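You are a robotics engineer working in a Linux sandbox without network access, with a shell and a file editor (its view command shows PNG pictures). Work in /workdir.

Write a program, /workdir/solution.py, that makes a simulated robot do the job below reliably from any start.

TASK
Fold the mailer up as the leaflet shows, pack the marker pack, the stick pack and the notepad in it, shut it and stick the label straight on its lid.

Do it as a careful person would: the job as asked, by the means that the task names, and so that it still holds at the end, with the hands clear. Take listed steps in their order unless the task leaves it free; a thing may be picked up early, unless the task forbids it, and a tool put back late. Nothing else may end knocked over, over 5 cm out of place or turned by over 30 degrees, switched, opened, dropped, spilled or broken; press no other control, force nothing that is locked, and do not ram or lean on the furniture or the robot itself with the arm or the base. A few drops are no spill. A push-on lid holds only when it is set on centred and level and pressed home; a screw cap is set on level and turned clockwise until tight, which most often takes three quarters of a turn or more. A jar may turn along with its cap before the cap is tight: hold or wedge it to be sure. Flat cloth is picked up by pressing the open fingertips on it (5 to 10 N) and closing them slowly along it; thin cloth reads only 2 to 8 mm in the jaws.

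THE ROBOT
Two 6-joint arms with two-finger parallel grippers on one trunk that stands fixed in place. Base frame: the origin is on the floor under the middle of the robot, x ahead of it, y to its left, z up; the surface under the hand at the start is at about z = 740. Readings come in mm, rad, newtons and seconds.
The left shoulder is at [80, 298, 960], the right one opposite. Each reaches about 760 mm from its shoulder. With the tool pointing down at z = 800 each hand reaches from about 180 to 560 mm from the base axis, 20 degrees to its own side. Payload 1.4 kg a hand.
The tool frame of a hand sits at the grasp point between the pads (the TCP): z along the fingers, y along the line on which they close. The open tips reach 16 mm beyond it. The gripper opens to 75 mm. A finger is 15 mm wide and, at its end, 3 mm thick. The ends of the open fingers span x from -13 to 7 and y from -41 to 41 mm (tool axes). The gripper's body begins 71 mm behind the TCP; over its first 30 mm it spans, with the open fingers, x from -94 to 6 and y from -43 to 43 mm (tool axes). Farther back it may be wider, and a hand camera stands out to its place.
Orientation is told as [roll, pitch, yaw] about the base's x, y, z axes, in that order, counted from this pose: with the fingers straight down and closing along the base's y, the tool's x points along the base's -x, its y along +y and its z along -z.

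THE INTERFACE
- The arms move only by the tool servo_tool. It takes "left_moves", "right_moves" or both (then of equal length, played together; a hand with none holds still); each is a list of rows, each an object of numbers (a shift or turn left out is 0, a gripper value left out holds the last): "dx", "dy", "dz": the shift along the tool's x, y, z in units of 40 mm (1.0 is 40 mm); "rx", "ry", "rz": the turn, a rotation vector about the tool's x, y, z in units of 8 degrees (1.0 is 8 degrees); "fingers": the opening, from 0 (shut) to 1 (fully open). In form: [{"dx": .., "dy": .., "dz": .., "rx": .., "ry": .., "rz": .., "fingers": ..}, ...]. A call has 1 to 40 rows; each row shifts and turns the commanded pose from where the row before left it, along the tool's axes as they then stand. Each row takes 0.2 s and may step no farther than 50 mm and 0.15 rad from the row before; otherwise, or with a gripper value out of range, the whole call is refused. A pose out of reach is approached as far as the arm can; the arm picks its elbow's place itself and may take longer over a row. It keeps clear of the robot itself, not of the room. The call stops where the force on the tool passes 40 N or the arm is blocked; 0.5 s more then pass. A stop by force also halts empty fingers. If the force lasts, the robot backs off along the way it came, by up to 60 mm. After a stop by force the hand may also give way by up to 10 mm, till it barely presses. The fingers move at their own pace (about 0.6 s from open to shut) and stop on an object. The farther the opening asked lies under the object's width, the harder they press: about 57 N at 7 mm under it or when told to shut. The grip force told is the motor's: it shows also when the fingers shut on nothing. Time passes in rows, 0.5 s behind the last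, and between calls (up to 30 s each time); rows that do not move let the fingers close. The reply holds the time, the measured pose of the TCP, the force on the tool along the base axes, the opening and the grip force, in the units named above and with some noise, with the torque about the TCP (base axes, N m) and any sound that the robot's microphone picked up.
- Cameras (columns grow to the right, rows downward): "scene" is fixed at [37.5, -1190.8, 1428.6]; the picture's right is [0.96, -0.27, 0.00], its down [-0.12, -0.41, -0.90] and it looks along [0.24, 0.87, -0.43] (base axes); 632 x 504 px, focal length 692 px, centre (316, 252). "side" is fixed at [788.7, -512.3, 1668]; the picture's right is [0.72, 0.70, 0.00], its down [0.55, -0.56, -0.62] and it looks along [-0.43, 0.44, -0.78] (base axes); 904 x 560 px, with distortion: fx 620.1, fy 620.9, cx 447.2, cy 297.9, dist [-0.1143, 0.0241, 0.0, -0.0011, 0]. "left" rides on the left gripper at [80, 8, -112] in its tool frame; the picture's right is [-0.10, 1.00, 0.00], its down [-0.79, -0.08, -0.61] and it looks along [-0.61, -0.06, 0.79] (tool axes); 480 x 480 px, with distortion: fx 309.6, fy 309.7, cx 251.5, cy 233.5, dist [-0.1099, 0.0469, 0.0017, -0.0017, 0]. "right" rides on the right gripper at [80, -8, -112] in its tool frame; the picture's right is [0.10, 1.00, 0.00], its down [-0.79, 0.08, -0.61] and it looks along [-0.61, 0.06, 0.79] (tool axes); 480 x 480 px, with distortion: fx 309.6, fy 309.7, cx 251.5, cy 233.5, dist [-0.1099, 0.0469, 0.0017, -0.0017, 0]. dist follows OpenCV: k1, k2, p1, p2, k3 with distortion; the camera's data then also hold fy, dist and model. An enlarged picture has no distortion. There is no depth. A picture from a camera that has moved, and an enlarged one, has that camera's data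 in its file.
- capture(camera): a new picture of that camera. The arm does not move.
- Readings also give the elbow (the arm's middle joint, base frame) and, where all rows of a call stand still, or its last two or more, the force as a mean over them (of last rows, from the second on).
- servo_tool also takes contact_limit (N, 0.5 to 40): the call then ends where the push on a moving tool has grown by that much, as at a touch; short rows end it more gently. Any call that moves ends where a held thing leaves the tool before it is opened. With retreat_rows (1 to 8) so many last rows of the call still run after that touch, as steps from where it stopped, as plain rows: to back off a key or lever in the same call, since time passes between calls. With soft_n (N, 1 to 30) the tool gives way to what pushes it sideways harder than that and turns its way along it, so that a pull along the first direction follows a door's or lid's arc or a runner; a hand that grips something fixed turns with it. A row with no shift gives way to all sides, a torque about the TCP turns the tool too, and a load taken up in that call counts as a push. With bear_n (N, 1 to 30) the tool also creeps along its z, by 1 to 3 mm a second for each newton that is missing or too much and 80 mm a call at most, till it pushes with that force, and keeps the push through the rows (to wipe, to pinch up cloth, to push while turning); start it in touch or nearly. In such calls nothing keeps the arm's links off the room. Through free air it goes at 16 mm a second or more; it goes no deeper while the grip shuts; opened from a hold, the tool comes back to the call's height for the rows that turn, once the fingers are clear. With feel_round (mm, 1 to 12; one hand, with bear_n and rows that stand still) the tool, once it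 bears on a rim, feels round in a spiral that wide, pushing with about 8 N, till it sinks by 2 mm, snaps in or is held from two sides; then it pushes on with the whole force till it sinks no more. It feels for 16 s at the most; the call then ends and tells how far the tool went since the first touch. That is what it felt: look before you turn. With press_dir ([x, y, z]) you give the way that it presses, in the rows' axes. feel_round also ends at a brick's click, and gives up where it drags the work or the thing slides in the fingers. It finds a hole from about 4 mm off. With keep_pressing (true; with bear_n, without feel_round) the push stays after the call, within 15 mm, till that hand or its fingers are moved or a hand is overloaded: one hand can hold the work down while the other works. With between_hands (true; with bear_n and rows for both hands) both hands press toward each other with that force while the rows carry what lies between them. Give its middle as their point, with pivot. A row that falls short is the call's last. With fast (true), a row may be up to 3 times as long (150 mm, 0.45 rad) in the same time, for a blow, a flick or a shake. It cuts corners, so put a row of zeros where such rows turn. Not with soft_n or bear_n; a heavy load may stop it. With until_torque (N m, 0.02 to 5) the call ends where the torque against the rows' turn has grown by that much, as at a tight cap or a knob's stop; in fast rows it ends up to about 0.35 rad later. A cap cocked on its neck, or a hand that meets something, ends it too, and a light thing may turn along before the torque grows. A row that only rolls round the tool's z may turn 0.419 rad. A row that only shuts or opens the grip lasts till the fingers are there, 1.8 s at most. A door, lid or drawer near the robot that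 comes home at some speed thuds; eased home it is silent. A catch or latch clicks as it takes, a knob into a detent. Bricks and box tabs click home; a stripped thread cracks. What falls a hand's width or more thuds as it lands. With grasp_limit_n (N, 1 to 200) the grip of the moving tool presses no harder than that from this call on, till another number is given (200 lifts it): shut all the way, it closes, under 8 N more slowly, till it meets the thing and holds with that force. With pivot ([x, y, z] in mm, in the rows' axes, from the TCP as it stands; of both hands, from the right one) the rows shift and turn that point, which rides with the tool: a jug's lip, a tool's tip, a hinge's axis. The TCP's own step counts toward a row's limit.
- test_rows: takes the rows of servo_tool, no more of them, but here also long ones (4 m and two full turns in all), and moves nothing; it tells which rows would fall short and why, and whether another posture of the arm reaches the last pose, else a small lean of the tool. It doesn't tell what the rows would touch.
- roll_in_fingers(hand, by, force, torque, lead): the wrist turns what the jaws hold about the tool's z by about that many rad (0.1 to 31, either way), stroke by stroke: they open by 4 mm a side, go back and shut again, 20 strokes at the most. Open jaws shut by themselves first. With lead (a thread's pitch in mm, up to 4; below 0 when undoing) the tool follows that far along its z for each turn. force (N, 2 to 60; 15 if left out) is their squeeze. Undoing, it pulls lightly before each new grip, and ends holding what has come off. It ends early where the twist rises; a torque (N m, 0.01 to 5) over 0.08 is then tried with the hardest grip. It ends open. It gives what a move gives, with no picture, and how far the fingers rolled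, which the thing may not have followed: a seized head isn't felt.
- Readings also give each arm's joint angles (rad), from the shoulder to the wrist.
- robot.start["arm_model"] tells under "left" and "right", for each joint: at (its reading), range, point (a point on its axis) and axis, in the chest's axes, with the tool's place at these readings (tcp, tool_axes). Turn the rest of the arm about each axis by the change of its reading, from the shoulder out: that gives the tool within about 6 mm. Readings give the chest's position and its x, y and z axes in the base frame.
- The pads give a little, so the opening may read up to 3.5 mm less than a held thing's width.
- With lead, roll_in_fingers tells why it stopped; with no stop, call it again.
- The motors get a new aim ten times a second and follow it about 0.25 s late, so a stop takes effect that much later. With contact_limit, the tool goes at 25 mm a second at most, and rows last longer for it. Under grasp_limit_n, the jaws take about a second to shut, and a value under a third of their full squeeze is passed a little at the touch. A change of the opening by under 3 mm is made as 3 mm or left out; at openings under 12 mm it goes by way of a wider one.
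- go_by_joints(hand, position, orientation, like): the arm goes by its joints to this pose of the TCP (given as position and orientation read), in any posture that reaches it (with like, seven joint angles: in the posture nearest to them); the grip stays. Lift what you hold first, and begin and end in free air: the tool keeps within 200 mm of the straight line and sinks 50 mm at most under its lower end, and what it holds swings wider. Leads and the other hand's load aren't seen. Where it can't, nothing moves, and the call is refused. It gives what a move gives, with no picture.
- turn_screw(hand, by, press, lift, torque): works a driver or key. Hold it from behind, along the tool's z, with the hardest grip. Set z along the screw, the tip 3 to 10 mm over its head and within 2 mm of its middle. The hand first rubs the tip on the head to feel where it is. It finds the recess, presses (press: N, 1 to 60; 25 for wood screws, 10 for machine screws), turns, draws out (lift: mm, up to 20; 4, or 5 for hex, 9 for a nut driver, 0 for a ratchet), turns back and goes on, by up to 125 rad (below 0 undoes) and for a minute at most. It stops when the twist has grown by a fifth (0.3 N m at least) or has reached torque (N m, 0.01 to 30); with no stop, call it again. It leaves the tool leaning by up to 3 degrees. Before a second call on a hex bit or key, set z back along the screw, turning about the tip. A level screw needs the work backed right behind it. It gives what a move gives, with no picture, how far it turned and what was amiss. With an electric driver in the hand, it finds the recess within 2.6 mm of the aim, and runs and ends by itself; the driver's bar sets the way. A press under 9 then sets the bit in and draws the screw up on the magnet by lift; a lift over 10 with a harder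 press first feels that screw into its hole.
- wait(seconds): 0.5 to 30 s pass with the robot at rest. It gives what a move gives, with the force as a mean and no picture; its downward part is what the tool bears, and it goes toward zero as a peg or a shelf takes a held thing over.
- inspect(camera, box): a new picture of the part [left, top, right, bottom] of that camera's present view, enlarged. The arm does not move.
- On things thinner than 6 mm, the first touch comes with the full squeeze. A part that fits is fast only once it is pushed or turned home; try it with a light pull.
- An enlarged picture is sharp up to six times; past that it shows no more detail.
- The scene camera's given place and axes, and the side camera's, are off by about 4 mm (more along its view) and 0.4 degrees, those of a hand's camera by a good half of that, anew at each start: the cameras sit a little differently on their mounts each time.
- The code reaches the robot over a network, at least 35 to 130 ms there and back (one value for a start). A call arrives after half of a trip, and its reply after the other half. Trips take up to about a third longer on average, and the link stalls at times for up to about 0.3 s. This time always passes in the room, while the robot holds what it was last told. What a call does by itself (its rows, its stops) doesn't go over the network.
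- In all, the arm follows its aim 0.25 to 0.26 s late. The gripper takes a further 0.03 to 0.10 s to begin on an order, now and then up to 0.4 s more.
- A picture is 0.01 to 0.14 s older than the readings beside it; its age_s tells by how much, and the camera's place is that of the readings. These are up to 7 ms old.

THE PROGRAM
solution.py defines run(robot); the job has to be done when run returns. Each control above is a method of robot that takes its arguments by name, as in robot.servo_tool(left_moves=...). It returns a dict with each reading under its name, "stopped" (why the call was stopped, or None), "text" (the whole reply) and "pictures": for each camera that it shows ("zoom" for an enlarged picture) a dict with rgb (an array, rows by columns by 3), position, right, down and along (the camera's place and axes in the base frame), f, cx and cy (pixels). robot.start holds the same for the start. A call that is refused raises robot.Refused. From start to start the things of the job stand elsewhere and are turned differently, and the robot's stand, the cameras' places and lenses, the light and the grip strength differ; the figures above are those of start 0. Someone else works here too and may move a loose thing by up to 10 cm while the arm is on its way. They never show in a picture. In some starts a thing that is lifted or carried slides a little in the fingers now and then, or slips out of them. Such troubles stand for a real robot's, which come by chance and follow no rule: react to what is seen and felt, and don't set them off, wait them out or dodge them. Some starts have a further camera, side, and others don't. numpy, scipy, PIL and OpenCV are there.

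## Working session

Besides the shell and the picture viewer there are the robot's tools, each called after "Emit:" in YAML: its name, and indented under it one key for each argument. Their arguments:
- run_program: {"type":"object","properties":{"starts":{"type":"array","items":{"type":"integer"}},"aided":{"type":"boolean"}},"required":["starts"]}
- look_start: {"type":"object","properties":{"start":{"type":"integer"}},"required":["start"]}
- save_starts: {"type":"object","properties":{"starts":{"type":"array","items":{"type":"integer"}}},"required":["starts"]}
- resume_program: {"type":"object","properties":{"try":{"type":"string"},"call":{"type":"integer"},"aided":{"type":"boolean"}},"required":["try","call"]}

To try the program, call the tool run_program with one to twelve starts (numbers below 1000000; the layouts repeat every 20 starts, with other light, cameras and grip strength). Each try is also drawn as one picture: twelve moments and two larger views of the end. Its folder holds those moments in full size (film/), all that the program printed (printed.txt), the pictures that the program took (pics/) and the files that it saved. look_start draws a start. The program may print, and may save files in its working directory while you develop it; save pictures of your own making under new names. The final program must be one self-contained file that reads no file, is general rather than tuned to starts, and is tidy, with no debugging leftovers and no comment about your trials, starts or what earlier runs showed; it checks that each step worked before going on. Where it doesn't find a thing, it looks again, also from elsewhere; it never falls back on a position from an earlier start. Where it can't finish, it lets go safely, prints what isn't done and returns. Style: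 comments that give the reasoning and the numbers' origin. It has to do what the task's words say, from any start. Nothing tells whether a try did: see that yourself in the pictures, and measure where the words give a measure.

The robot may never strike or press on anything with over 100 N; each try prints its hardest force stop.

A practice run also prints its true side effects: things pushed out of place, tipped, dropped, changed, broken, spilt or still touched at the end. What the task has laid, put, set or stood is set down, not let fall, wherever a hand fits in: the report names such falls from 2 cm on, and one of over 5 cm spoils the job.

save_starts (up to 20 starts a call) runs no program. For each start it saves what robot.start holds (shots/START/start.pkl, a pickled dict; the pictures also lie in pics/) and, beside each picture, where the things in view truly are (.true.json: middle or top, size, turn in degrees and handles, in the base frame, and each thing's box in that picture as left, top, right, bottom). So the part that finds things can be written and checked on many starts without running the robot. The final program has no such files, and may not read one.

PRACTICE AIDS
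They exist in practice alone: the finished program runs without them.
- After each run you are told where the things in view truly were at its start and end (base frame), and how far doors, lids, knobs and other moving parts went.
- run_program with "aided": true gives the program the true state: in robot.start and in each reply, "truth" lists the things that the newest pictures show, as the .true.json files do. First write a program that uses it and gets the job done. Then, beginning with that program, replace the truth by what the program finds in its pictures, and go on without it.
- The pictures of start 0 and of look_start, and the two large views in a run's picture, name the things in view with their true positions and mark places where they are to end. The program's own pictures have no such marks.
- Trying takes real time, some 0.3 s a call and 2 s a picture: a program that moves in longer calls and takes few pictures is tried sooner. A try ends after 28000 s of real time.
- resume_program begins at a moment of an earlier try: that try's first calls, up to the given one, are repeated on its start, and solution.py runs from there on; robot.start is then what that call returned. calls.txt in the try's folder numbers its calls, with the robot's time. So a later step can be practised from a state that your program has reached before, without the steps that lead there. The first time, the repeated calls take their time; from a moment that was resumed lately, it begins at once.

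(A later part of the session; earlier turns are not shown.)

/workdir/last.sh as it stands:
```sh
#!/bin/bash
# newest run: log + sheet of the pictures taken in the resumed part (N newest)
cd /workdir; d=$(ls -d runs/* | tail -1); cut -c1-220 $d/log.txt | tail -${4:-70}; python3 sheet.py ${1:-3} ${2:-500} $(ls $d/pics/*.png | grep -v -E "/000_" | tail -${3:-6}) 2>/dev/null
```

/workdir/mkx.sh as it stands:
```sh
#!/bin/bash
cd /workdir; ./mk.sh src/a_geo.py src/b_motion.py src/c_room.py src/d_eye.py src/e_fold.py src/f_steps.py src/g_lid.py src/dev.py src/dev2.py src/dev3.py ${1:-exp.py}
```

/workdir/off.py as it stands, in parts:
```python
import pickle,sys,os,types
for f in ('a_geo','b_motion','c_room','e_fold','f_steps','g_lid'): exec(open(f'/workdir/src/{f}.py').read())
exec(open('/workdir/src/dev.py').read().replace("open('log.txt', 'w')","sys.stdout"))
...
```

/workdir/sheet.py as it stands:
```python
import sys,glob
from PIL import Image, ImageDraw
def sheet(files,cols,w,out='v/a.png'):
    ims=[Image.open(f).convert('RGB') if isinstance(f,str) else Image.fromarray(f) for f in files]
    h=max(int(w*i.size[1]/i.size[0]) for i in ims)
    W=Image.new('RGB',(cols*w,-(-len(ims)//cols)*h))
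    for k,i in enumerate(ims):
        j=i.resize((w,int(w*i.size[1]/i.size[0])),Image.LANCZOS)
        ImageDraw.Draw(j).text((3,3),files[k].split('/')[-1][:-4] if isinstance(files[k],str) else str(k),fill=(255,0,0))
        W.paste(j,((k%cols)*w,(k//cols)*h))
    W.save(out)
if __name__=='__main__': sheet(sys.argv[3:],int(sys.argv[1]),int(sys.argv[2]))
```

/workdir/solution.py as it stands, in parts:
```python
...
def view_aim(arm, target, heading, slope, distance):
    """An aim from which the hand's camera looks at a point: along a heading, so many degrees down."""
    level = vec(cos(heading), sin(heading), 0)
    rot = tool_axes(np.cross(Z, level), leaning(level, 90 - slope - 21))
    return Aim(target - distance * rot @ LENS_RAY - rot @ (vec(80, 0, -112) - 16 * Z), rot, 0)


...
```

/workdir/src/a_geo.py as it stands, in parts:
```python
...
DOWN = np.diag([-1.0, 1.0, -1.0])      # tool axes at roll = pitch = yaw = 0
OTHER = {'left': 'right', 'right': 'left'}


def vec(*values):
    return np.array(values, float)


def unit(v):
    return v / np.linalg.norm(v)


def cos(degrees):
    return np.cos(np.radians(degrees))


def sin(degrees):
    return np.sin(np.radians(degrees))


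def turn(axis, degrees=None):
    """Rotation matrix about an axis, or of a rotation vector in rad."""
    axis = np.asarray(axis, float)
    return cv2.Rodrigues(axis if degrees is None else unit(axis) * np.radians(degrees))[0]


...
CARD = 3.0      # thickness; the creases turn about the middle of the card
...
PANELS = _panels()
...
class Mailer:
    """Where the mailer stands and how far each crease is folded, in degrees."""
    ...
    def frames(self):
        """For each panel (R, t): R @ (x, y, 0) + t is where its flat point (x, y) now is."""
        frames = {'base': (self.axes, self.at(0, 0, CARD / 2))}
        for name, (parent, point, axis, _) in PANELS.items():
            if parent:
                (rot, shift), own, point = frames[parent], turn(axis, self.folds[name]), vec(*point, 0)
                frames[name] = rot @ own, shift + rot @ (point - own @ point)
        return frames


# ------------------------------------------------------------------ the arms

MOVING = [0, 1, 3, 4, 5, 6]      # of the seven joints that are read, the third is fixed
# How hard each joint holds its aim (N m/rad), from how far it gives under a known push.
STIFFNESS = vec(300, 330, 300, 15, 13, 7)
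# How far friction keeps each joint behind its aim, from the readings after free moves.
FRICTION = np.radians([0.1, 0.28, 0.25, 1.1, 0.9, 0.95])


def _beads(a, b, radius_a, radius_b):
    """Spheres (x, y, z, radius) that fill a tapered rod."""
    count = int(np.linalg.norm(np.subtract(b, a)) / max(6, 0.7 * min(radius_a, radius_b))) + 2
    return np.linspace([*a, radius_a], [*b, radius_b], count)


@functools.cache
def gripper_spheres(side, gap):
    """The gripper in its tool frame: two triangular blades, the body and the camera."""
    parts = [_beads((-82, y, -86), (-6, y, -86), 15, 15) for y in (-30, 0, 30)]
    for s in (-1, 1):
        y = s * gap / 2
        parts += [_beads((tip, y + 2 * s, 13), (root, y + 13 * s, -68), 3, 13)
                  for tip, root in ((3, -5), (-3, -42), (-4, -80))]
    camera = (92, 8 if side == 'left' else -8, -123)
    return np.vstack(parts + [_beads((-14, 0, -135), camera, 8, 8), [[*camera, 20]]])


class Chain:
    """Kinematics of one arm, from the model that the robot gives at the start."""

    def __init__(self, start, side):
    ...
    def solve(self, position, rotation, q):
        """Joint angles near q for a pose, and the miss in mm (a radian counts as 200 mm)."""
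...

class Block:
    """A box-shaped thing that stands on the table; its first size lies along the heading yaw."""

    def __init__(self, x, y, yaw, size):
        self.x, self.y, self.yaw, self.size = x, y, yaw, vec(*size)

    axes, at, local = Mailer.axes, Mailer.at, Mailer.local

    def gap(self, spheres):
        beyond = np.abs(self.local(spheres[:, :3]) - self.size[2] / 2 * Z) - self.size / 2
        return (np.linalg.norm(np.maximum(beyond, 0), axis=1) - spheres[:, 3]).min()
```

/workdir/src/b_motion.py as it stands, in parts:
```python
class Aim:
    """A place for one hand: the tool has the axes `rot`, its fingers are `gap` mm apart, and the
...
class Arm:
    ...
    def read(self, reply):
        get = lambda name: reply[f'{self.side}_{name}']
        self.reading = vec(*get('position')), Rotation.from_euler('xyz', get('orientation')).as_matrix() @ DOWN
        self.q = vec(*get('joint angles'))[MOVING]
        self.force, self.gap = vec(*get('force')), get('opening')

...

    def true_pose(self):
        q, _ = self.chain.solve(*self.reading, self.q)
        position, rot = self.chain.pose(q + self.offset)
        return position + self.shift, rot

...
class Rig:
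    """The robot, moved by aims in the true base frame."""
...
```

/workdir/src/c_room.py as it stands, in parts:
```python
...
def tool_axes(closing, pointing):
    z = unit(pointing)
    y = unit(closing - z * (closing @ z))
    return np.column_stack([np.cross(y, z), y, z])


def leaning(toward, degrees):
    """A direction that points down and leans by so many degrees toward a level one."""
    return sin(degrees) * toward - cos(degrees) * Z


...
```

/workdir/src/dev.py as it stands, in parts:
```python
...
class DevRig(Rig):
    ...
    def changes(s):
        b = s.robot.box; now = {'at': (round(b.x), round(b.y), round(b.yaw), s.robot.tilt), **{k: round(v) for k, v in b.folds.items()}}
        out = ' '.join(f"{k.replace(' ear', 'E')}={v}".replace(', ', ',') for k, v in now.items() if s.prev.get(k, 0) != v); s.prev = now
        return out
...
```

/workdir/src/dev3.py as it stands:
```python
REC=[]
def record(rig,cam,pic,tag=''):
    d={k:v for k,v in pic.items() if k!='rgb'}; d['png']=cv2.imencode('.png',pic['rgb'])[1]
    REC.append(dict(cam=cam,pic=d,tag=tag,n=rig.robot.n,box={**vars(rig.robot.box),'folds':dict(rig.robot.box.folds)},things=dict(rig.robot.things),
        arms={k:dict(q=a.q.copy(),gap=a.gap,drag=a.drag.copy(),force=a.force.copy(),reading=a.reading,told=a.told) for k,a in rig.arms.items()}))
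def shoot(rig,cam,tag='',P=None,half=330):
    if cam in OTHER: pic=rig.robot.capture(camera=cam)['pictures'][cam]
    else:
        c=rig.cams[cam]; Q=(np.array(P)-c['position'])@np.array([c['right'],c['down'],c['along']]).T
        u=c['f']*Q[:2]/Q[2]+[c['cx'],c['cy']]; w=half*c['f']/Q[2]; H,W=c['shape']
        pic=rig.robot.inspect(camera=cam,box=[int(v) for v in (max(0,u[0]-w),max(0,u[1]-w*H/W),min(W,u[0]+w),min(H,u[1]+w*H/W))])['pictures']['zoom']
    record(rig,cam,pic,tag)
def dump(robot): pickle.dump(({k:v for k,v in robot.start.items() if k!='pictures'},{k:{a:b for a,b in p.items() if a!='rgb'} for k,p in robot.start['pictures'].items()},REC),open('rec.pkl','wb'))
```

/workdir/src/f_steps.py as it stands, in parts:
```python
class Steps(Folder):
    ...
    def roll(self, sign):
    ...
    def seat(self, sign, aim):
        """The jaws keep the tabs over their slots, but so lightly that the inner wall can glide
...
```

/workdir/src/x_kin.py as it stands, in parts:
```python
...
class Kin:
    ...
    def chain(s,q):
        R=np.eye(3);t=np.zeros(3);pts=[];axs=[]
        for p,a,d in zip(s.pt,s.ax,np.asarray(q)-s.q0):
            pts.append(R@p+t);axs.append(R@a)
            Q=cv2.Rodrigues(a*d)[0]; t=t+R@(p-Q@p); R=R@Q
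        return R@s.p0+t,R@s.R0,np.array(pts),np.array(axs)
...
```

Emit:
run_program:
  starts: [2,10,38]
  aided: true

```text
start 2: the program ran to its end; ended at 157 s after 94 calls; force stops 0; side effects: none; picture: runs/081_start2/film.png
truly, at the start (base frame, mm): mailer middle [383.0, 50.0, 741.0], turned -91.0 degrees; marker pack middle [549.0, 373.0, 750.0], turned 176.0 degrees; mailer inside top [387.0, 50.0, 743.0], turned -91.0 degrees; stick pack middle [503.0, 534.0, 750.0], turned -147.0 degrees; notepad middle [352.0, 505.0, 749.0], turned 48.0 degrees; label middle [478.0, -359.0, 815.0], turned -59.0 degrees; label feeder middle [513.0, -338.0, 777.0], turned -59.0 degrees; mailer left inner wall middle [386.0, 257.0, 741.0], turned to 0.0 degrees (shut 90.0, open 0.0); mailer left front ear middle [290.0, 180.0, 741.0], turned to -0.0 degrees (shut 90.0, open 0.0); mailer left wall top middle [385.0, 221.0, 741.0], turned to 0.0 degrees (shut 90.0, open 0.0); mailer left outer wall middle [385.0, 186.0, 741.0], turned to 0.0 degrees (shut 90.0, open 0.0); mailer right inner wall middle [380.0, -158.0, 741.0], turned to 0.0 degrees (shut 90.0, open 0.0); mailer right wall top middle [380.0, -122.0, 741.0], turned to 0.0 degrees (shut 90.0, open 0.0); mailer left back ear middle [480.0, 177.0, 741.0], turned to 0.0 degrees (shut 90.0, open 0.0); mailer front wall middle [287.0, 51.0, 741.0], turned to 0.0 degrees (shut 90.0, open 0.0); mailer right outer wall middle [381.0, -86.0, 741.0], turned to 0.0 degrees (shut 90.0, open 0.0)
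truly, at the end (base frame, mm): mailer middle [383.0, 50.0, 741.0], turned -91.0 degrees; marker pack middle [549.0, 373.0, 750.0], turned 176.0 degrees; mailer inside top [387.0, 50.0, 743.0], turned -91.0 degrees; stick pack middle [503.0, 534.0, 750.0], turned -147.0 degrees; notepad middle [352.0, 505.0, 749.0], turned 48.0 degrees; label middle [478.0, -359.0, 815.0], turned -59.0 degrees; mailer left inner wall middle [386.0, 257.0, 741.0], turned to 0.0 degrees (shut 90.0, open 0.0); mailer left wall top middle [385.0, 221.0, 741.0], turned to 0.0 degrees (shut 90.0, open 0.0); mailer left front ear middle [290.0, 180.0, 741.0], turned to -0.0 degrees (shut 90.0, open 0.0); mailer left outer wall middle [385.0, 186.0, 741.0], turned to 0.0 degrees (shut 90.0, open 0.0); label feeder middle [513.0, -338.0, 777.0], turned -59.0 degrees; mailer right inner wall middle [380.0, -158.0, 741.0], turned to 0.0 degrees (shut 90.0, open 0.0); mailer right wall top middle [380.0, -122.0, 741.0], turned to 0.0 degrees (shut 90.0, open 0.0); mailer left back ear middle [480.0, 177.0, 741.0], turned to 0.0 degrees (shut 90.0, open 0.0); mailer right front ear middle [286.0, -78.0, 741.0], turned to -0.0 degrees (shut 90.0, open 0.0); mailer right outer wall middle [381.0, -86.0, 741.0], turned to 0.0 degrees (shut 90.0, open 0.0)
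truly, parts that move: mailer left inner wall turns from 90 (shut) to 0 (open) degrees: 0 at the start, 0 to 0 on the way, 0 at the end; mailer left front ear turns from 90 (shut) to 0 (open) degrees: -0 at the start, -0 to -0 on the way, -0 at the end; mailer left wall top turns from 90 (shut) to 0 (open) degrees: 0 at the start, 0 to 0 on the way, 0 at the end; mailer left outer wall turns from 90 (shut) to 0 (open) degrees: 0 at the start, 0 to 0 on the way, 0 at the end; mailer right inner wall turns from 90 (shut) to 0 (open) degrees: 0 at the start, 0 to 0 on the way, 0 at the end; mailer right wall top turns from 90 (shut) to 0 (open) degrees: 0 at the start, 0 to 0 on the way, 0 at the end; mailer left back ear turns from 90 (shut) to 0 (open) degrees: 0 at the start, 0 to 0 on the way, 0 at the end; mailer front wall turns from 90 (shut) to 0 (open) degrees: 0 at the start, 0 to 0 on the way, 0 at the end

start 10: the program ran to its end; ended at 165 s after 94 calls; force stops 0; side effects: none; picture: runs/081_start10/film.png
truly, at the start (base frame, mm): mailer middle [316.0, 62.0, 741.0], turned -89.0 degrees; marker pack middle [381.0, 367.0, 750.0], turned 177.0 degrees; mailer inside top [320.0, 62.0, 743.0], turned -89.0 degrees; stick pack middle [303.0, 461.0, 750.0], turned 122.0 degrees; notepad middle [573.0, 277.0, 749.0], turned -10.0 degrees; label middle [529.0, -198.0, 815.0], turned -88.0 degrees; mailer right front ear middle [224.0, -69.0, 741.0], turned to -0.0 degrees (shut 90.0, open 0.0); mailer right outer wall middle [319.0, -74.0, 741.0], turned to 0.0 degrees (shut 90.0, open 0.0); mailer front wall middle [220.0, 59.0, 741.0], turned to 0.0 degrees (shut 90.0, open 0.0); mailer right wall top middle [320.0, -110.0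, 741.0], turned to 0.0 degrees (shut 90.0, open 0.0); mailer right inner wall middle [321.0, -145.0, 741.0], turned to 0.0 degrees (shut 90.0, open 0.0); mailer left inner wall middle [311.0, 269.0, 741.0], turned to 0.0 degrees (shut 90.0, open 0.0); mailer right back ear middle [414.0, -65.0, 741.0], turned to 0.0 degrees (shut 90.0, open 0.0); mailer left wall top middle [312.0, 234.0, 741.0], turned to 0.0 degrees (shut 90.0, open 0.0); mailer back wall middle [413.0, 64.0, 741.0], turned to -0.0 degrees (shut 90.0, open 0.0); mailer left outer wall middle [313.0, 198.0, 741.0], turned to 0.0 degrees (shut 90.0, open 0.0)
truly, at the end (base frame, mm): mailer middle [316.0, 62.0, 741.0], turned -89.0 degrees; marker pack middle [381.0, 367.0, 750.0], turned 177.0 degrees; mailer inside top [320.0, 62.0, 743.0], turned -89.0 degrees; stick pack middle [303.0, 461.0, 750.0], turned 122.0 degrees; notepad middle [573.0, 277.0, 749.0], turned -10.0 degrees; label middle [529.0, -198.0, 815.0], turned -88.0 degrees; mailer left inner wall middle [311.0, 269.0, 741.0], turned to 0.0 degrees (shut 90.0, open 0.0); mailer left wall top middle [312.0, 234.0, 741.0], turned to 0.0 degrees (shut 90.0, open 0.0); mailer left outer wall middle [313.0, 198.0, 741.0], turned to 0.0 degrees (shut 90.0, open 0.0); mailer left front ear middle [218.0, 188.0, 741.0], turned to -0.0 degrees (shut 90.0, open 0.0); mailer left back ear middle [408.0, 193.0, 741.0], turned to 0.0 degrees (shut 90.0, open 0.0); mailer right inner wall middle [321.0, -145.0, 741.0], turned to 0.0 degrees (shut 90.0, open 0.0); mailer right wall top middle [320.0, -110.0, 741.0], turned to 0.0 degrees (shut 90.0, open 0.0); mailer right outer wall middle [319.0, -74.0, 741.0], turned to 0.0 degrees (shut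 90.0, open 0.0); mailer left lid wing middle [506.0, 183.0, 741.0], turned to 0.0 degrees (shut 90.0, open 0.0); mailer right front ear middle [224.0, -69.0, 741.0], turned to -0.0 degrees (shut 90.0, open 0.0)
truly, parts that move: mailer right front ear turns from 90 (shut) to 0 (open) degrees: -0 at the start, -0 to -0 on the way, -0 at the end; mailer right outer wall turns from 90 (shut) to 0 (open) degrees: 0 at the start, 0 to 0 on the way, 0 at the end; mailer front wall turns from 90 (shut) to 0 (open) degrees: 0 at the start, 0 to 0 on the way, 0 at the end; mailer right wall top turns from 90 (shut) to 0 (open) degrees: 0 at the start, 0 to 0 on the way, 0 at the end; mailer right inner wall turns from 90 (shut) to 0 (open) degrees: 0 at the start, 0 to 0 on the way, 0 at the end; mailer left inner wall turns from 90 (shut) to 0 (open) degrees: 0 at the start, 0 to 0 on the way, 0 at the end; mailer right back ear turns from 90 (shut) to 0 (open) degrees: 0 at the start, 0 to 0 on the way, 0 at the end; mailer left wall top turns from 90 (shut) to 0 (open) degrees: 0 at the start, 0 to 0 on the way, 0 at the end

start 38: the program ran to its end; ended at 161 s after 94 calls; force stops 0; side effects: none; picture: runs/081_start38/film.png
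truly, at the start (base frame, mm): mailer middle [407.0, -6.0, 741.0], turned -97.0 degrees; marker pack middle [486.0, 372.0, 750.0], turned 124.0 degrees; mailer inside top [411.0, -7.0, 743.0], turned -97.0 degrees; stick pack middle [638.0, 286.0, 750.0], turned -115.0 degrees; notepad middle [339.0, 298.0, 749.0], turned -50.0 degrees; label middle [462.0, -426.0, 815.0], turned -115.0 degrees; mailer left front ear middle [327.0, 132.0, 741.0], turned to -0.0 degrees (shut 90.0, open 0.0); mailer left wall top middle [427.0, 164.0, 741.0], turned to 0.0 degrees (shut 90.0, open 0.0); mailer left inner wall middle [431.0, 200.0, 741.0], turned to 0.0 degrees (shut 90.0, open 0.0); mailer left outer wall middle [423.0, 129.0, 741.0], turned to 0.0 degrees (shut 90.0, open 0.0); mailer front wall middle [312.0, 5.0, 741.0], turned to 0.0 degrees (shut 90.0, open 0.0); mailer left back ear middle [517.0, 111.0, 741.0], turned to 0.0 degrees (shut 90.0, open 0.0); label feeder middle [499.0, -443.0, 777.0], turned -115.0 degrees; mailer right inner wall middle [384.0, -212.0, 741.0], turned to 0.0 degrees (shut 90.0, open 0.0); mailer back wall middle [504.0, -17.0, 741.0], turned to -0.0 degrees (shut 90.0, open 0.0); mailer right wall top middle [388.0, -177.0, 741.0], turned to 0.0 degrees (shut 90.0, open 0.0)
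truly, at the end (base frame, mm): mailer middle [407.0, -6.0, 741.0], turned -97.0 degrees; marker pack middle [486.0, 372.0, 750.0], turned 124.0 degrees; mailer inside top [411.0, -7.0, 743.0], turned -97.0 degrees; stick pack middle [638.0, 286.0, 750.0], turned -115.0 degrees; notepad middle [339.0, 298.0, 749.0], turned -50.0 degrees; label middle [462.0, -426.0, 815.0], turned -115.0 degrees; mailer right inner wall middle [384.0, -212.0, 741.0], turned to 0.0 degrees (shut 90.0, open 0.0); mailer right wall top middle [388.0, -177.0, 741.0], turned to 0.0 degrees (shut 90.0, open 0.0); mailer left inner wall middle [431.0, 200.0, 741.0], turned to 0.0 degrees (shut 90.0, open 0.0); mailer left front ear middle [327.0, 132.0, 741.0], turned to -0.0 degrees (shut 90.0, open 0.0); mailer right front ear middle [298.0, -123.0, 741.0], turned to -0.0 degrees (shut 90.0, open 0.0); label feeder middle [499.0, -443.0, 777.0], turned -115.0 degrees; mailer right outer wall middle [392.0, -141.0, 741.0], turned to 0.0 degrees (shut 90.0, open 0.0); mailer left wall top middle [427.0, 164.0, 741.0], turned to 0.0 degrees (shut 90.0, open 0.0); mailer left outer wall middle [423.0, 129.0, 741.0], turned to 0.0 degrees (shut 90.0, open 0.0); mailer right back ear middle [487.0, -145.0, 741.0], turned to 0.0 degrees (shut 90.0, open 0.0)
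truly, parts that move: mailer left front ear turns from 90 (shut) to 0 (open) degrees: -0 at the start, -0 to -0 on the way, -0 at the end; mailer left wall top turns from 90 (shut) to 0 (open) degrees: 0 at the start, 0 to 0 on the way, 0 at the end; mailer left inner wall turns from 90 (shut) to 0 (open) degrees: 0 at the start, 0 to 0 on the way, 0 at the end; mailer left outer wall turns from 90 (shut) to 0 (open) degrees: 0 at the start, 0 to 0 on the way, 0 at the end; mailer front wall turns from 90 (shut) to 0 (open) degrees: 0 at the start, 0 to 0 on the way, 0 at the end; mailer left back ear turns from 90 (shut) to 0 (open) degrees: 0 at the start, 0 to 0 on the way, 0 at the end; mailer right inner wall turns from 90 (shut) to 0 (open) degrees: 0 at the start, 0 to 0 on the way, 0 at the end; mailer back wall turns from 90 (shut) to 0 (open) degrees: -0 at the start, -0 to -0 on the way, -0 at the end
```

```bash
cd /workdir; for d in $(ls -d runs/* | tail -3); do echo $d; cat $d/log.txt | cut -c1-200; done; ./last.sh 6 300 24 >/dev/null
```

```text
runs/081_start10
time 153.9067862033844
runs/081_start2
time 145.48822903633118
runs/081_start38
time 149.56616187095642
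```

View /workdir/v/a.png

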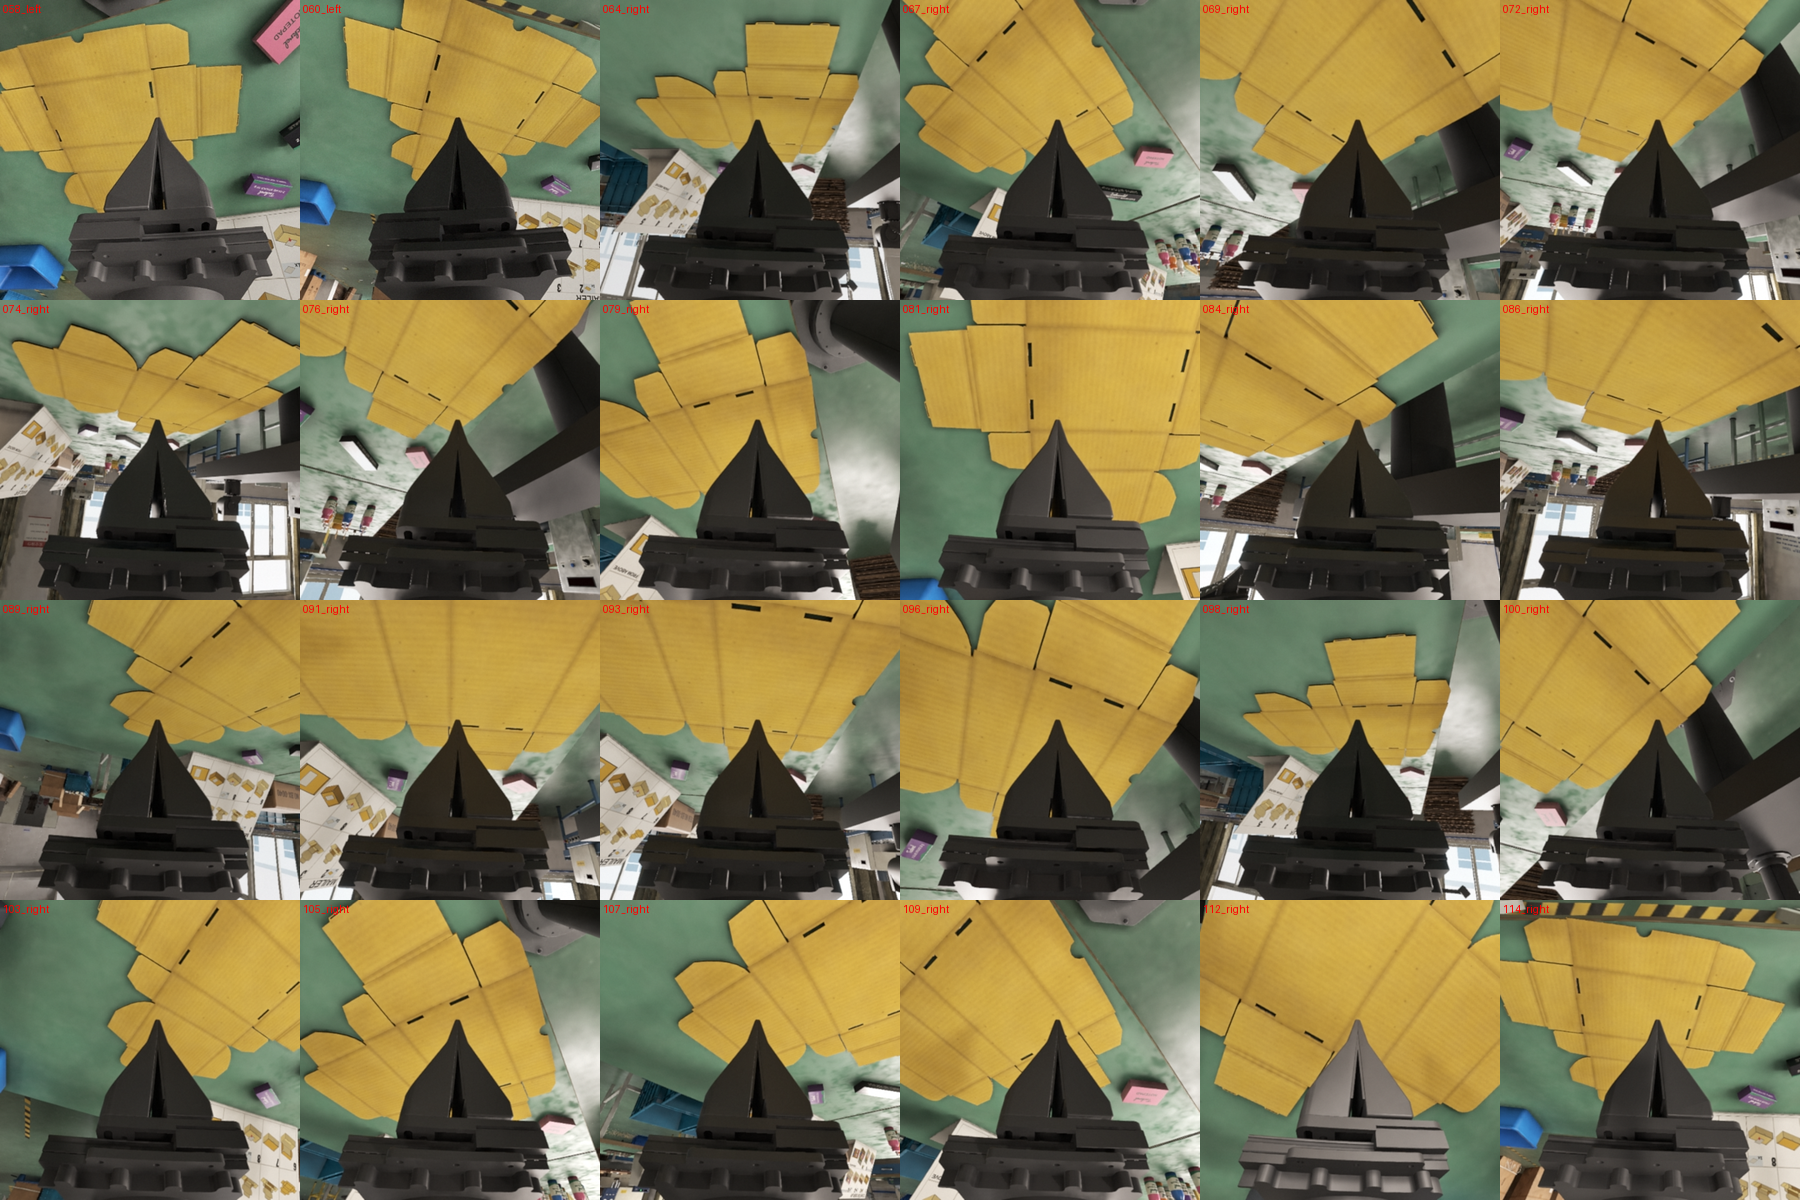

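```bash
cd /workdir
python3 - <<'E'
import re
s=open('src/a_geo.py').read()
s=s.replace('''        return frames


# ------------------------------------------------------------------ the arms''','''        return frames

    def moved(self, changes):
        """The mailer after these changes of x, y, yaw and folds."""
        x, y, yaw = (getattr(self, name) + changes.get(name, 0) for name in POSE)
        return Mailer(x, y, yaw, {name: angle + changes.get(name, 0) for name, angle in self.folds.items()})

    def slabs(self):
        return [(*frame, tuple(PANELS[name][3]), CARD) for name, frame in self.frames().items()]


class Block:
    """A box-shaped thing; its first size lies along the heading yaw, and its foot `lift` mm above
    the table."""

    def __init__(self, x, y, yaw, size, lift=0.0):
        self.x, self.y, self.yaw, self.size, self.lift = x, y, yaw, vec(*size), lift

    axes, at, local = Mailer.axes, Mailer.at, Mailer.local

    def moved(self, changes):
        return Block(*(getattr(self, name) + changes.get(name, 0) for name in POSE), self.size, self.lift)

    def slabs(self):
        x, y, z = self.size / 2
        return [(self.axes, self.at(0, 0, self.lift + z), ((x, -y), (x, y), (-x, y), (-x, -y)), 2 * z)]

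    def gap(self, spheres):
        beyond = np.abs(self.local(spheres[:, :3]) - (self.lift + self.size[2] / 2) * Z) - self.size / 2
        return (np.linalg.norm(np.maximum(beyond, 0), axis=1) - spheres[:, 3]).min()


# ------------------------------------------------------------------ the arms''')
s=s[:s.rindex('\n\n\n\nclass Block')]+'\n\n'
s=s.replace("OTHER = {'left': 'right', 'right': 'left'}","OTHER = {'left': 'right', 'right': 'left'}\nPOSE = ('x', 'y', 'yaw')")
open('src/a_geo.py','w').write(s)
E
tail -15 src/a_geo.py
cat > src/d_eye.py <<'E'


# ---------------------------------------------------------------- the cameras

LENS_RAY = unit(vec(-0.37, 0, 0.97))     # in tool axes: the middle of what the fingers leave free
SIDES = 10                               # no outline has more corners


def camera_pose(picture):
    axes = np.column_stack([picture[name] for name in ('right', 'down', 'along')])
    return vec(*picture['position']), Rotation.from_matrix(axes).as_matrix()


def view_aim(arm, target, heading, slope, distance):
    """An aim from which the hand's camera looks at a point: along a heading, so many degrees down."""
    level = vec(cos(heading), sin(heading), 0)
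    rot = tool_axes(np.cross(Z, level), leaning(level, 90 - slope - 21))
    return Aim(target - distance * rot @ LENS_RAY - rot @ (vec(80, 0, -112) - 16 * Z), rot, 0)


@functools.cache
def rim(outline):
    """For a convex outline: points every 5 mm on it with their outward normals, and its sides as
    rows (normal x, normal y, distance)."""
    corners = np.array(outline, float)
    points, normals, sides = [], [], []
    for a, b in zip(corners, np.roll(corners, -1, 0)):
        normal = unit(vec(b[1] - a[1], a[0] - b[0]))
        normal *= np.sign(normal @ (a - corners.mean(0)))
        count = int(np.linalg.norm(b - a) / 5)
        points += [a + (b - a) * (i + 0.5) / count for i in range(count)]
        normals += [normal] * count
        sides.append([*normal, normal @ a])
    flat = lambda rows: np.c_[np.reshape(rows, (-1, 2)), np.zeros(len(rows))]
    return flat(points), flat(normals), np.array(sides + sides[:1] * (SIDES - len(sides)))


class Solid:
    """A thing as convex slabs, for casting rays at it."""

    def __init__(self, thing):
        self.slabs = thing.slabs()
        self.rots, self.shifts = (np.array([slab[i] for slab in self.slabs]) for i in (0, 1))
        self.halves = vec(*[slab[3] / 2 for slab in self.slabs])

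    def place(self, index, local):
        return np.einsum('nij,nj->ni', self.rots[index], local) + self.shifts[index]

    def hits(self, eye, points):
        """For each ray from the eye through a point and each slab: how far behind the point the ray
        enters the slab, in mm; inf where it misses."""
        sides = np.array([rim(slab[2])[2] for slab in self.slabs])
        faces = np.tile([[0, 0, 1.0], [0, 0, -1]], (len(sides), 1, 1))
        normals = np.concatenate([sides * (1, 1, 0), faces], 1) @ self.rots.transpose(0, 2, 1)
        room = np.c_[sides[..., 2], self.halves, self.halves] + np.einsum('spk,sk->sp', normals, self.shifts - eye)
        depth = np.linalg.norm(points - eye, axis=1)
        rate = np.tensordot(((points - eye) / depth[:, None]).astype(np.float32), normals.astype(np.float32), (1, 2)) + 1e-9
        reach = room.astype(np.float32) / rate
        enter, leave = np.where(rate < 0, reach, 0).max(2), np.where(rate > 0, reach, np.inf).min(2)
        return np.where(enter < leave, enter - depth[:, None], np.inf)

    def edges(self, eye):
        """Points on the rims of the faces that look toward the eye, as (slab, place in the slab,
        way out of the face across the ray, whether no part of the thing lies beyond)."""
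        rims = [rim(slab[2]) for slab in self.slabs]
        index = np.concatenate([np.full(len(points), i) for i, (points, _, _) in enumerate(rims)])
        local, normal = (np.vstack([own[i] for own in rims]) for i in (0, 1))
        facing = np.sign(np.einsum('sk,sk->s', eye - self.shifts, self.rots[:, :, 2]))
        local = local + np.outer((facing * self.halves)[index], Z)
        points, normal = self.place(index, local), np.einsum('nij,nj->ni', self.rots[index], normal)
        rays = (points - eye) / np.linalg.norm(points - eye, axis=1)[:, None]
        way = np.cross(np.cross(normal, self.rots[index, :, 2]), rays)
        slant = np.linalg.norm(way, axis=1)
        way *= (np.sign((way * normal).sum(1)) / np.maximum(slant, 1e-6))[:, None]
        own = index[:, None] == np.arange(len(self.slabs))
        inside, beyond = (np.where(own, np.inf, self.hits(eye, points + step * way)).min(1) for step in (-1, 3))
        keep = (inside > -1) & (beyond > 8) & (slant > 0.3)
        return index[keep], local[keep], way[keep], np.isinf(beyond[keep])


class View:
    """One picture, and where its camera truly stood."""

    def __init__(self, picture, camera, robot_spheres):
        self.camera, self.given = camera, camera_pose(picture)
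        self.lens = picture['f'], picture.get('fy', picture['f']), picture['cx'], picture['cy']
        self.distortion = picture.get('dist')
        self.rgb = picture['rgb'].astype(np.float32)
        red, green, blue = np.moveaxis(self.rgb, 2, 0)
        self.yellow, self.light = np.minimum(red, green) - blue, red + green + blue + 30
        self.play = np.zeros(6)         # how far the joints were off for this picture alone
        if camera.arm:
            rot = self.given[1] @ camera.seat[1].T
            self.q = camera.arm.chain.solve(self.given[0] - rot @ camera.seat[0], rot, camera.arm.q)[0]
        self.hidden = self.cover(robot_spheres)

    def pose(self):
        camera, (position, axes) = self.camera, self.given
        if camera.arm:
            tcp, rot = camera.arm.chain.pose(camera.arm.true_joints(self.q) + self.play)
            position, axes = tcp + rot @ camera.seat[0], rot @ camera.seat[1]
        return position + axes @ camera.error[:3], axes @ turn(camera.error[3:])

    def project(self, points):
        eye, axes = self.pose()
        x, y, z = np.moveaxis((points - eye) @ axes, -1, 0)
        x, y = (np.clip(value / np.maximum(z, 1e-3), -1.2, 1.2) for value in (x, y))
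        if self.distortion is not None:
            k1, k2, p1, p2, k3 = self.distortion
            r = x * x + y * y
            gain = 1 + r * (k1 + r * (k2 + r * k3))
            x, y = x * gain + 2 * p1 * x * y + p2 * (r + 2 * x * x), y * gain + p1 * (r + 2 * y * y) + 2 * p2 * x * y
        return np.stack([self.lens[0] * x + self.lens[2], self.lens[1] * y + self.lens[3]], -1).astype(np.float32)

    def cover(self, spheres):
        """The part of the picture that these spheres may fill."""
        eye, axes = self.pose()
        depth = (spheres[:, :3] - eye) @ axes[:, 2]
        spheres, depth = spheres[depth > 25], depth[depth > 25]
        mask = np.zeros(self.light.shape, np.float32)
        for pixel, radius in zip(self.project(spheres[:, :3]), self.lens[0] * ((spheres[:, 3] + 3) / depth + 0.01)):
            cv2.circle(mask, tuple(map(int, pixel)), int(radius), 1, -1)
        return mask

    def sample(self, image, pixels, outside=0.0):
        return cv2.remap(image, pixels, None, cv2.INTER_LINEAR, borderValue=(outside,) * 3)

    def match(self, solid, reach):
        """Looks across each edge of the mailer, so many mm each way, for the nearest step from card
        to something else. Gives the edge points in sight and the steps' offsets (nan: none)."""
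        eye, _ = self.pose()
        index, local, way, clear = solid.edges(eye)
        points = solid.place(index, local)
        seen = clear & (self.sample(self.hidden, self.project(points)[None], 1)[0] < 0.01) if len(points) else clear
        index, local, way, points = index[seen], local[seen], way[seen], points[seen]
        if not len(points):
            return index, local, way, np.zeros(0)
        pixel = np.linalg.norm(points - eye, axis=1).mean() / self.lens[0]
        step = max(pixel, 0.5, reach / 25)
        offsets = step * np.arange(-int(reach / step) - 5, int(reach / step) + 6)
        pixels = self.project(points[:, None] + offsets[:, None] * way[:, None])
        yellow, hidden = self.sample(self.yellow, pixels), self.sample(self.hidden, pixels, 1)
        card = yellow / self.sample(self.light, pixels, 1)
        drop = yellow[:, :-2] - yellow[:, 2:]
        before, peak, after = drop[:, 2:-4], drop[:, 3:-3], drop[:, 4:-2]
        good = ((peak >= before) & (peak > after) & (peak > 0.2 * yellow[:, 1:-7]) & (card[:, 1:-7] > 0.13)
                & (card[:, 8:] < 0.1) & (hidden[:, :-8] + hidden[:, 8:] < 0.01))
        places = offsets[4:-4] + step * (after - before) / np.maximum(2 * (2 * peak - before - after), 1e-6)
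        best = np.where(good, abs(places), np.inf).argmin(1)[:, None]
        found = np.where(good.any(1), np.take_along_axis(places, best, 1)[:, 0], np.nan)
        return index, local, way, found


class Camera:
    def __init__(self, name, picture, arm):
        self.name, self.arm = name, arm
        self.error = np.zeros(6)        # how it sits on its mount: shift and turn in its own axes
        if arm:
            (position, axes), (tcp, rot) = camera_pose(picture), arm.reading
            self.seat = rot.T @ (position - tcp), rot.T @ axes


def fit(thing, loose, views, errors, reaches):
    """Moves a thing till its edges lie on those in the views. loose: name -> how far that value may
    be off. errors: (array, spreads) of camera and arm errors that are adjusted, in place, as well.
    Each round looks for edges within one of the reaches. Gives the thing and what is left of the spreads."""
    change = np.zeros(len(loose))
    arrays = [change] + [array for array, _ in errors]
    starts = np.cumsum([0] + [len(array) for array in arrays])
    prior, spread = np.concatenate(arrays), np.concatenate([list(loose.values())] + [own for _, own in errors])
    solid_at = lambda values: Solid(thing.moved(dict(zip(loose, values))))
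    for reach in reaches:
        solid, nudged = solid_at(change), [solid_at(change + 0.01 * e) for e in np.eye(len(loose))]
        rows, offsets = [np.zeros((0, len(prior)))], [np.zeros(0)]
        for view in views:
            index, local, way, found = view.match(solid, reach)
            index, local, way, found = (part[~np.isnan(found)] for part in (index, local, way, found))
            points, (eye, axes) = solid.place(index, local), view.pose()
            own = np.zeros((len(points), len(prior)))
            for column, other in enumerate(nudged):
                own[:, column] = ((other.place(index, local) - points) * way).sum(1) / 0.01
            for array, start in zip(arrays[1:], starts[1:]):
                if any(array is mine for mine in view.errors()):
                    for i in range(len(array)):
                        array[i] += 1e-4
                        eye2, axes2 = view.pose()
                        array[i] -= 1e-4
                        own[:, start + i] = (((points - eye2) @ axes2 @ axes.T + eye - points) * way).sum(1) / 1e-4
            rows.append(own)
            offsets.append(found)
        rows, offsets, now = np.vstack(rows) * spread, np.concatenate(offsets), (np.concatenate(arrays) - prior) / spread
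        step, scale = np.zeros(len(prior)), max(reach / 4, 0.7)
        for _ in range(6):      # neighbouring points share their errors, so each counts as if off by 2 scales
            weighed = rows.T / (4 * scale ** 2 * (1 + ((offsets - rows @ step) / scale) ** 2))
            normal = weighed @ rows + np.eye(len(prior))
            step = np.linalg.solve(normal, weighed @ offsets - now)
        for array, start in zip(arrays, starts):
            array += (step * spread)[start:start + len(array)]
    left = np.sqrt(np.diag(np.linalg.inv(normal))) * spread
    return thing.moved(dict(zip(loose, change))), dict(zip(loose, left))


View.errors = lambda self: [self.play, self.camera.error] + ([self.camera.arm.offset] if self.camera.arm else [])
E
python3 - <<'E'
s=open('/workdir/src/b_motion.py').read()
s=s.replace('''    def true_pose(self):''','''    def true_joints(self, q):
        return q + self.offset

    def true_pose(self):''')
open('/workdir/src/b_motion.py','w').write(s)
E
cat > vis.py <<'E'
import pickle,sys,os,types,time
for f in ('a_geo','b_motion','c_room','d_eye'): exec(open(f'/workdir/src/{f}.py').read())
np.set_printoptions(precision=1,suppress=True,linewidth=200)
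def load(run):
    start,pics,rec=pickle.load(open(f'/workdir/runs/{run}/rec.pkl','rb'))
    rig=Rig(types.SimpleNamespace(start=start)); cams={k:Camera(k,p,rig.arms.get(k)) for k,p in pics.items()}
    return rig,cams,rec
def mkview(rig,cams,r):
    for k,a in r['arms'].items(): vars(rig.arms[k]).update(a)
    pic={**r['pic'],'rgb':cv2.imdecode(r['pic']['png'],1)}
    v=View(pic,cams[r['cam']],np.vstack([a.spheres() for a in rig.arms.values()])); v.rec=r; return v
def truebox(r): b=r['box']; return Mailer(b['x'],b['y'],b['yaw'],b['folds'])
def draw(v,thing,reach=3,size=480):
    im=np.clip(v.rgb[:,:,::-1],0,255).astype(np.uint8).copy(); im[v.hidden>0,0]=np.minimum(255,im[v.hidden>0,0].astype(int)+70)
    k=size/im.shape[1]; im=cv2.resize(im,None,fx=k,fy=k,interpolation=cv2.INTER_AREA if k<1 else cv2.INTER_CUBIC)
    s=Solid(thing); i,l,w,c=s.edges(v.pose()[0])
    for p in v.project(s.place(i,l))[~c]: cv2.circle(im,tuple(int(x*16) for x in (p+.5)*k-.5),12,(255,0,0),-1,cv2.LINE_AA,4)
    m=v.match(s,reach); i,l,w,f=m[:4]
    for p,g in zip(v.project(s.place(i,l)),f): cv2.circle(im,tuple(int(x*16) for x in (p+.5)*k-.5),16,(0,0,255) if np.isnan(g) else (255,255,255) if abs(g)<1.2 else (255,0,255),-1,cv2.LINE_AA,4)
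    out=np.zeros((size,size,3),np.uint8); out[:min(size,im.shape[0])]=im[:size]; return out
def sheet(ims,cols,name='v/a.png'):
    ims=ims+[ims[0]*0]*(-len(ims)%cols); cv2.imwrite('/workdir/'+name,np.vstack([np.hstack(ims[i:i+cols]) for i in range(0,len(ims),cols)]))
E
cat > t1.py <<'E'
from vis import *
rig,cams,rec=load(sys.argv[1]); box=truebox(rec[0]); ims=[]
t=time.time()
for r in rec[:2]+rec[2::5]:
    v=mkview(rig,cams,r)
    if v.camera.arm: fit(box,{},[v],[(v.play,np.radians([1,1,1,3,3,3]))],(40,30,20,12,8,5,3,3))
    else: fit(box,{},[v],[(v.camera.error,vec(3,3,5,.005,.005,.005))],(20,12,8,5,3,3))
    f=v.match(Solid(box),3)[3]; print(r['cam'],len(f),np.isnan(f).sum(),'%.2f %.2f'%(np.nanmedian(abs(f)),np.nanmean(f)),np.degrees(v.play)); ims.append(draw(v,box))
print(time.time()-t); sheet(ims,4)
E
python3 t1.py 081_start38
```

```text
    outside = (side > 0).any(1) & (side < 0).any(1)
    return np.linalg.norm(rel - along[..., None] * edge, axis=2).min(1) * outside


def panel_gaps(spheres, mailer):
    gaps = {}
    for name, (rot, shift) in mailer.frames().items():
        if name in mailer.worked:
            continue
        local = (spheres[:, :3] - shift) @ rot
        gaps[name] = (np.hypot(outline_distance(local[:, :2], PANELS[name][3]), local[:, 2])
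                      - spheres[:, 3] - CARD / 2).min()
    return gaps


scene 314 24 0.25 0.07 [0. 0. 0. 0. 0. 0.]
side 186 10 0.38 0.06 [0. 0. 0. 0. 0. 0.]
left 122 14 0.31 0.28 [-1.1 -0.1  0.  -1.  -3.   1.4]
left 194 29 0.16 0.08 [-0.8 -1.4  0.7 -0.1 -2.6  1.1]
left 53 12 0.17 0.13 [-1.1  0.2  0.3 -0.9 -3.3  0.9]
left 256 18 0.24 0.23 [-0.4 -0.9  0.6 -0.7 -2.7  1.4]
left 102 12 0.23 0.07 [-0.5  0.1  0.2 -1.6 -2.2  1.8]
right 119 13 0.20 0.02 [ 0.7  0.4  0.8 -0.8  0.6 -2.3]
right 42 4 0.12 0.27 [ 0.8  0.4  0.4 -0.7 -0.  -1.6]
right 71 9 0.14 0.07 [ 1.   0.5  0.4 -0.5  1.4 -2.5]
right 123 15 0.41 0.31 [ 0.6  0.8  0.  -0.7  1.  -2.9]
1.3990943431854248
```

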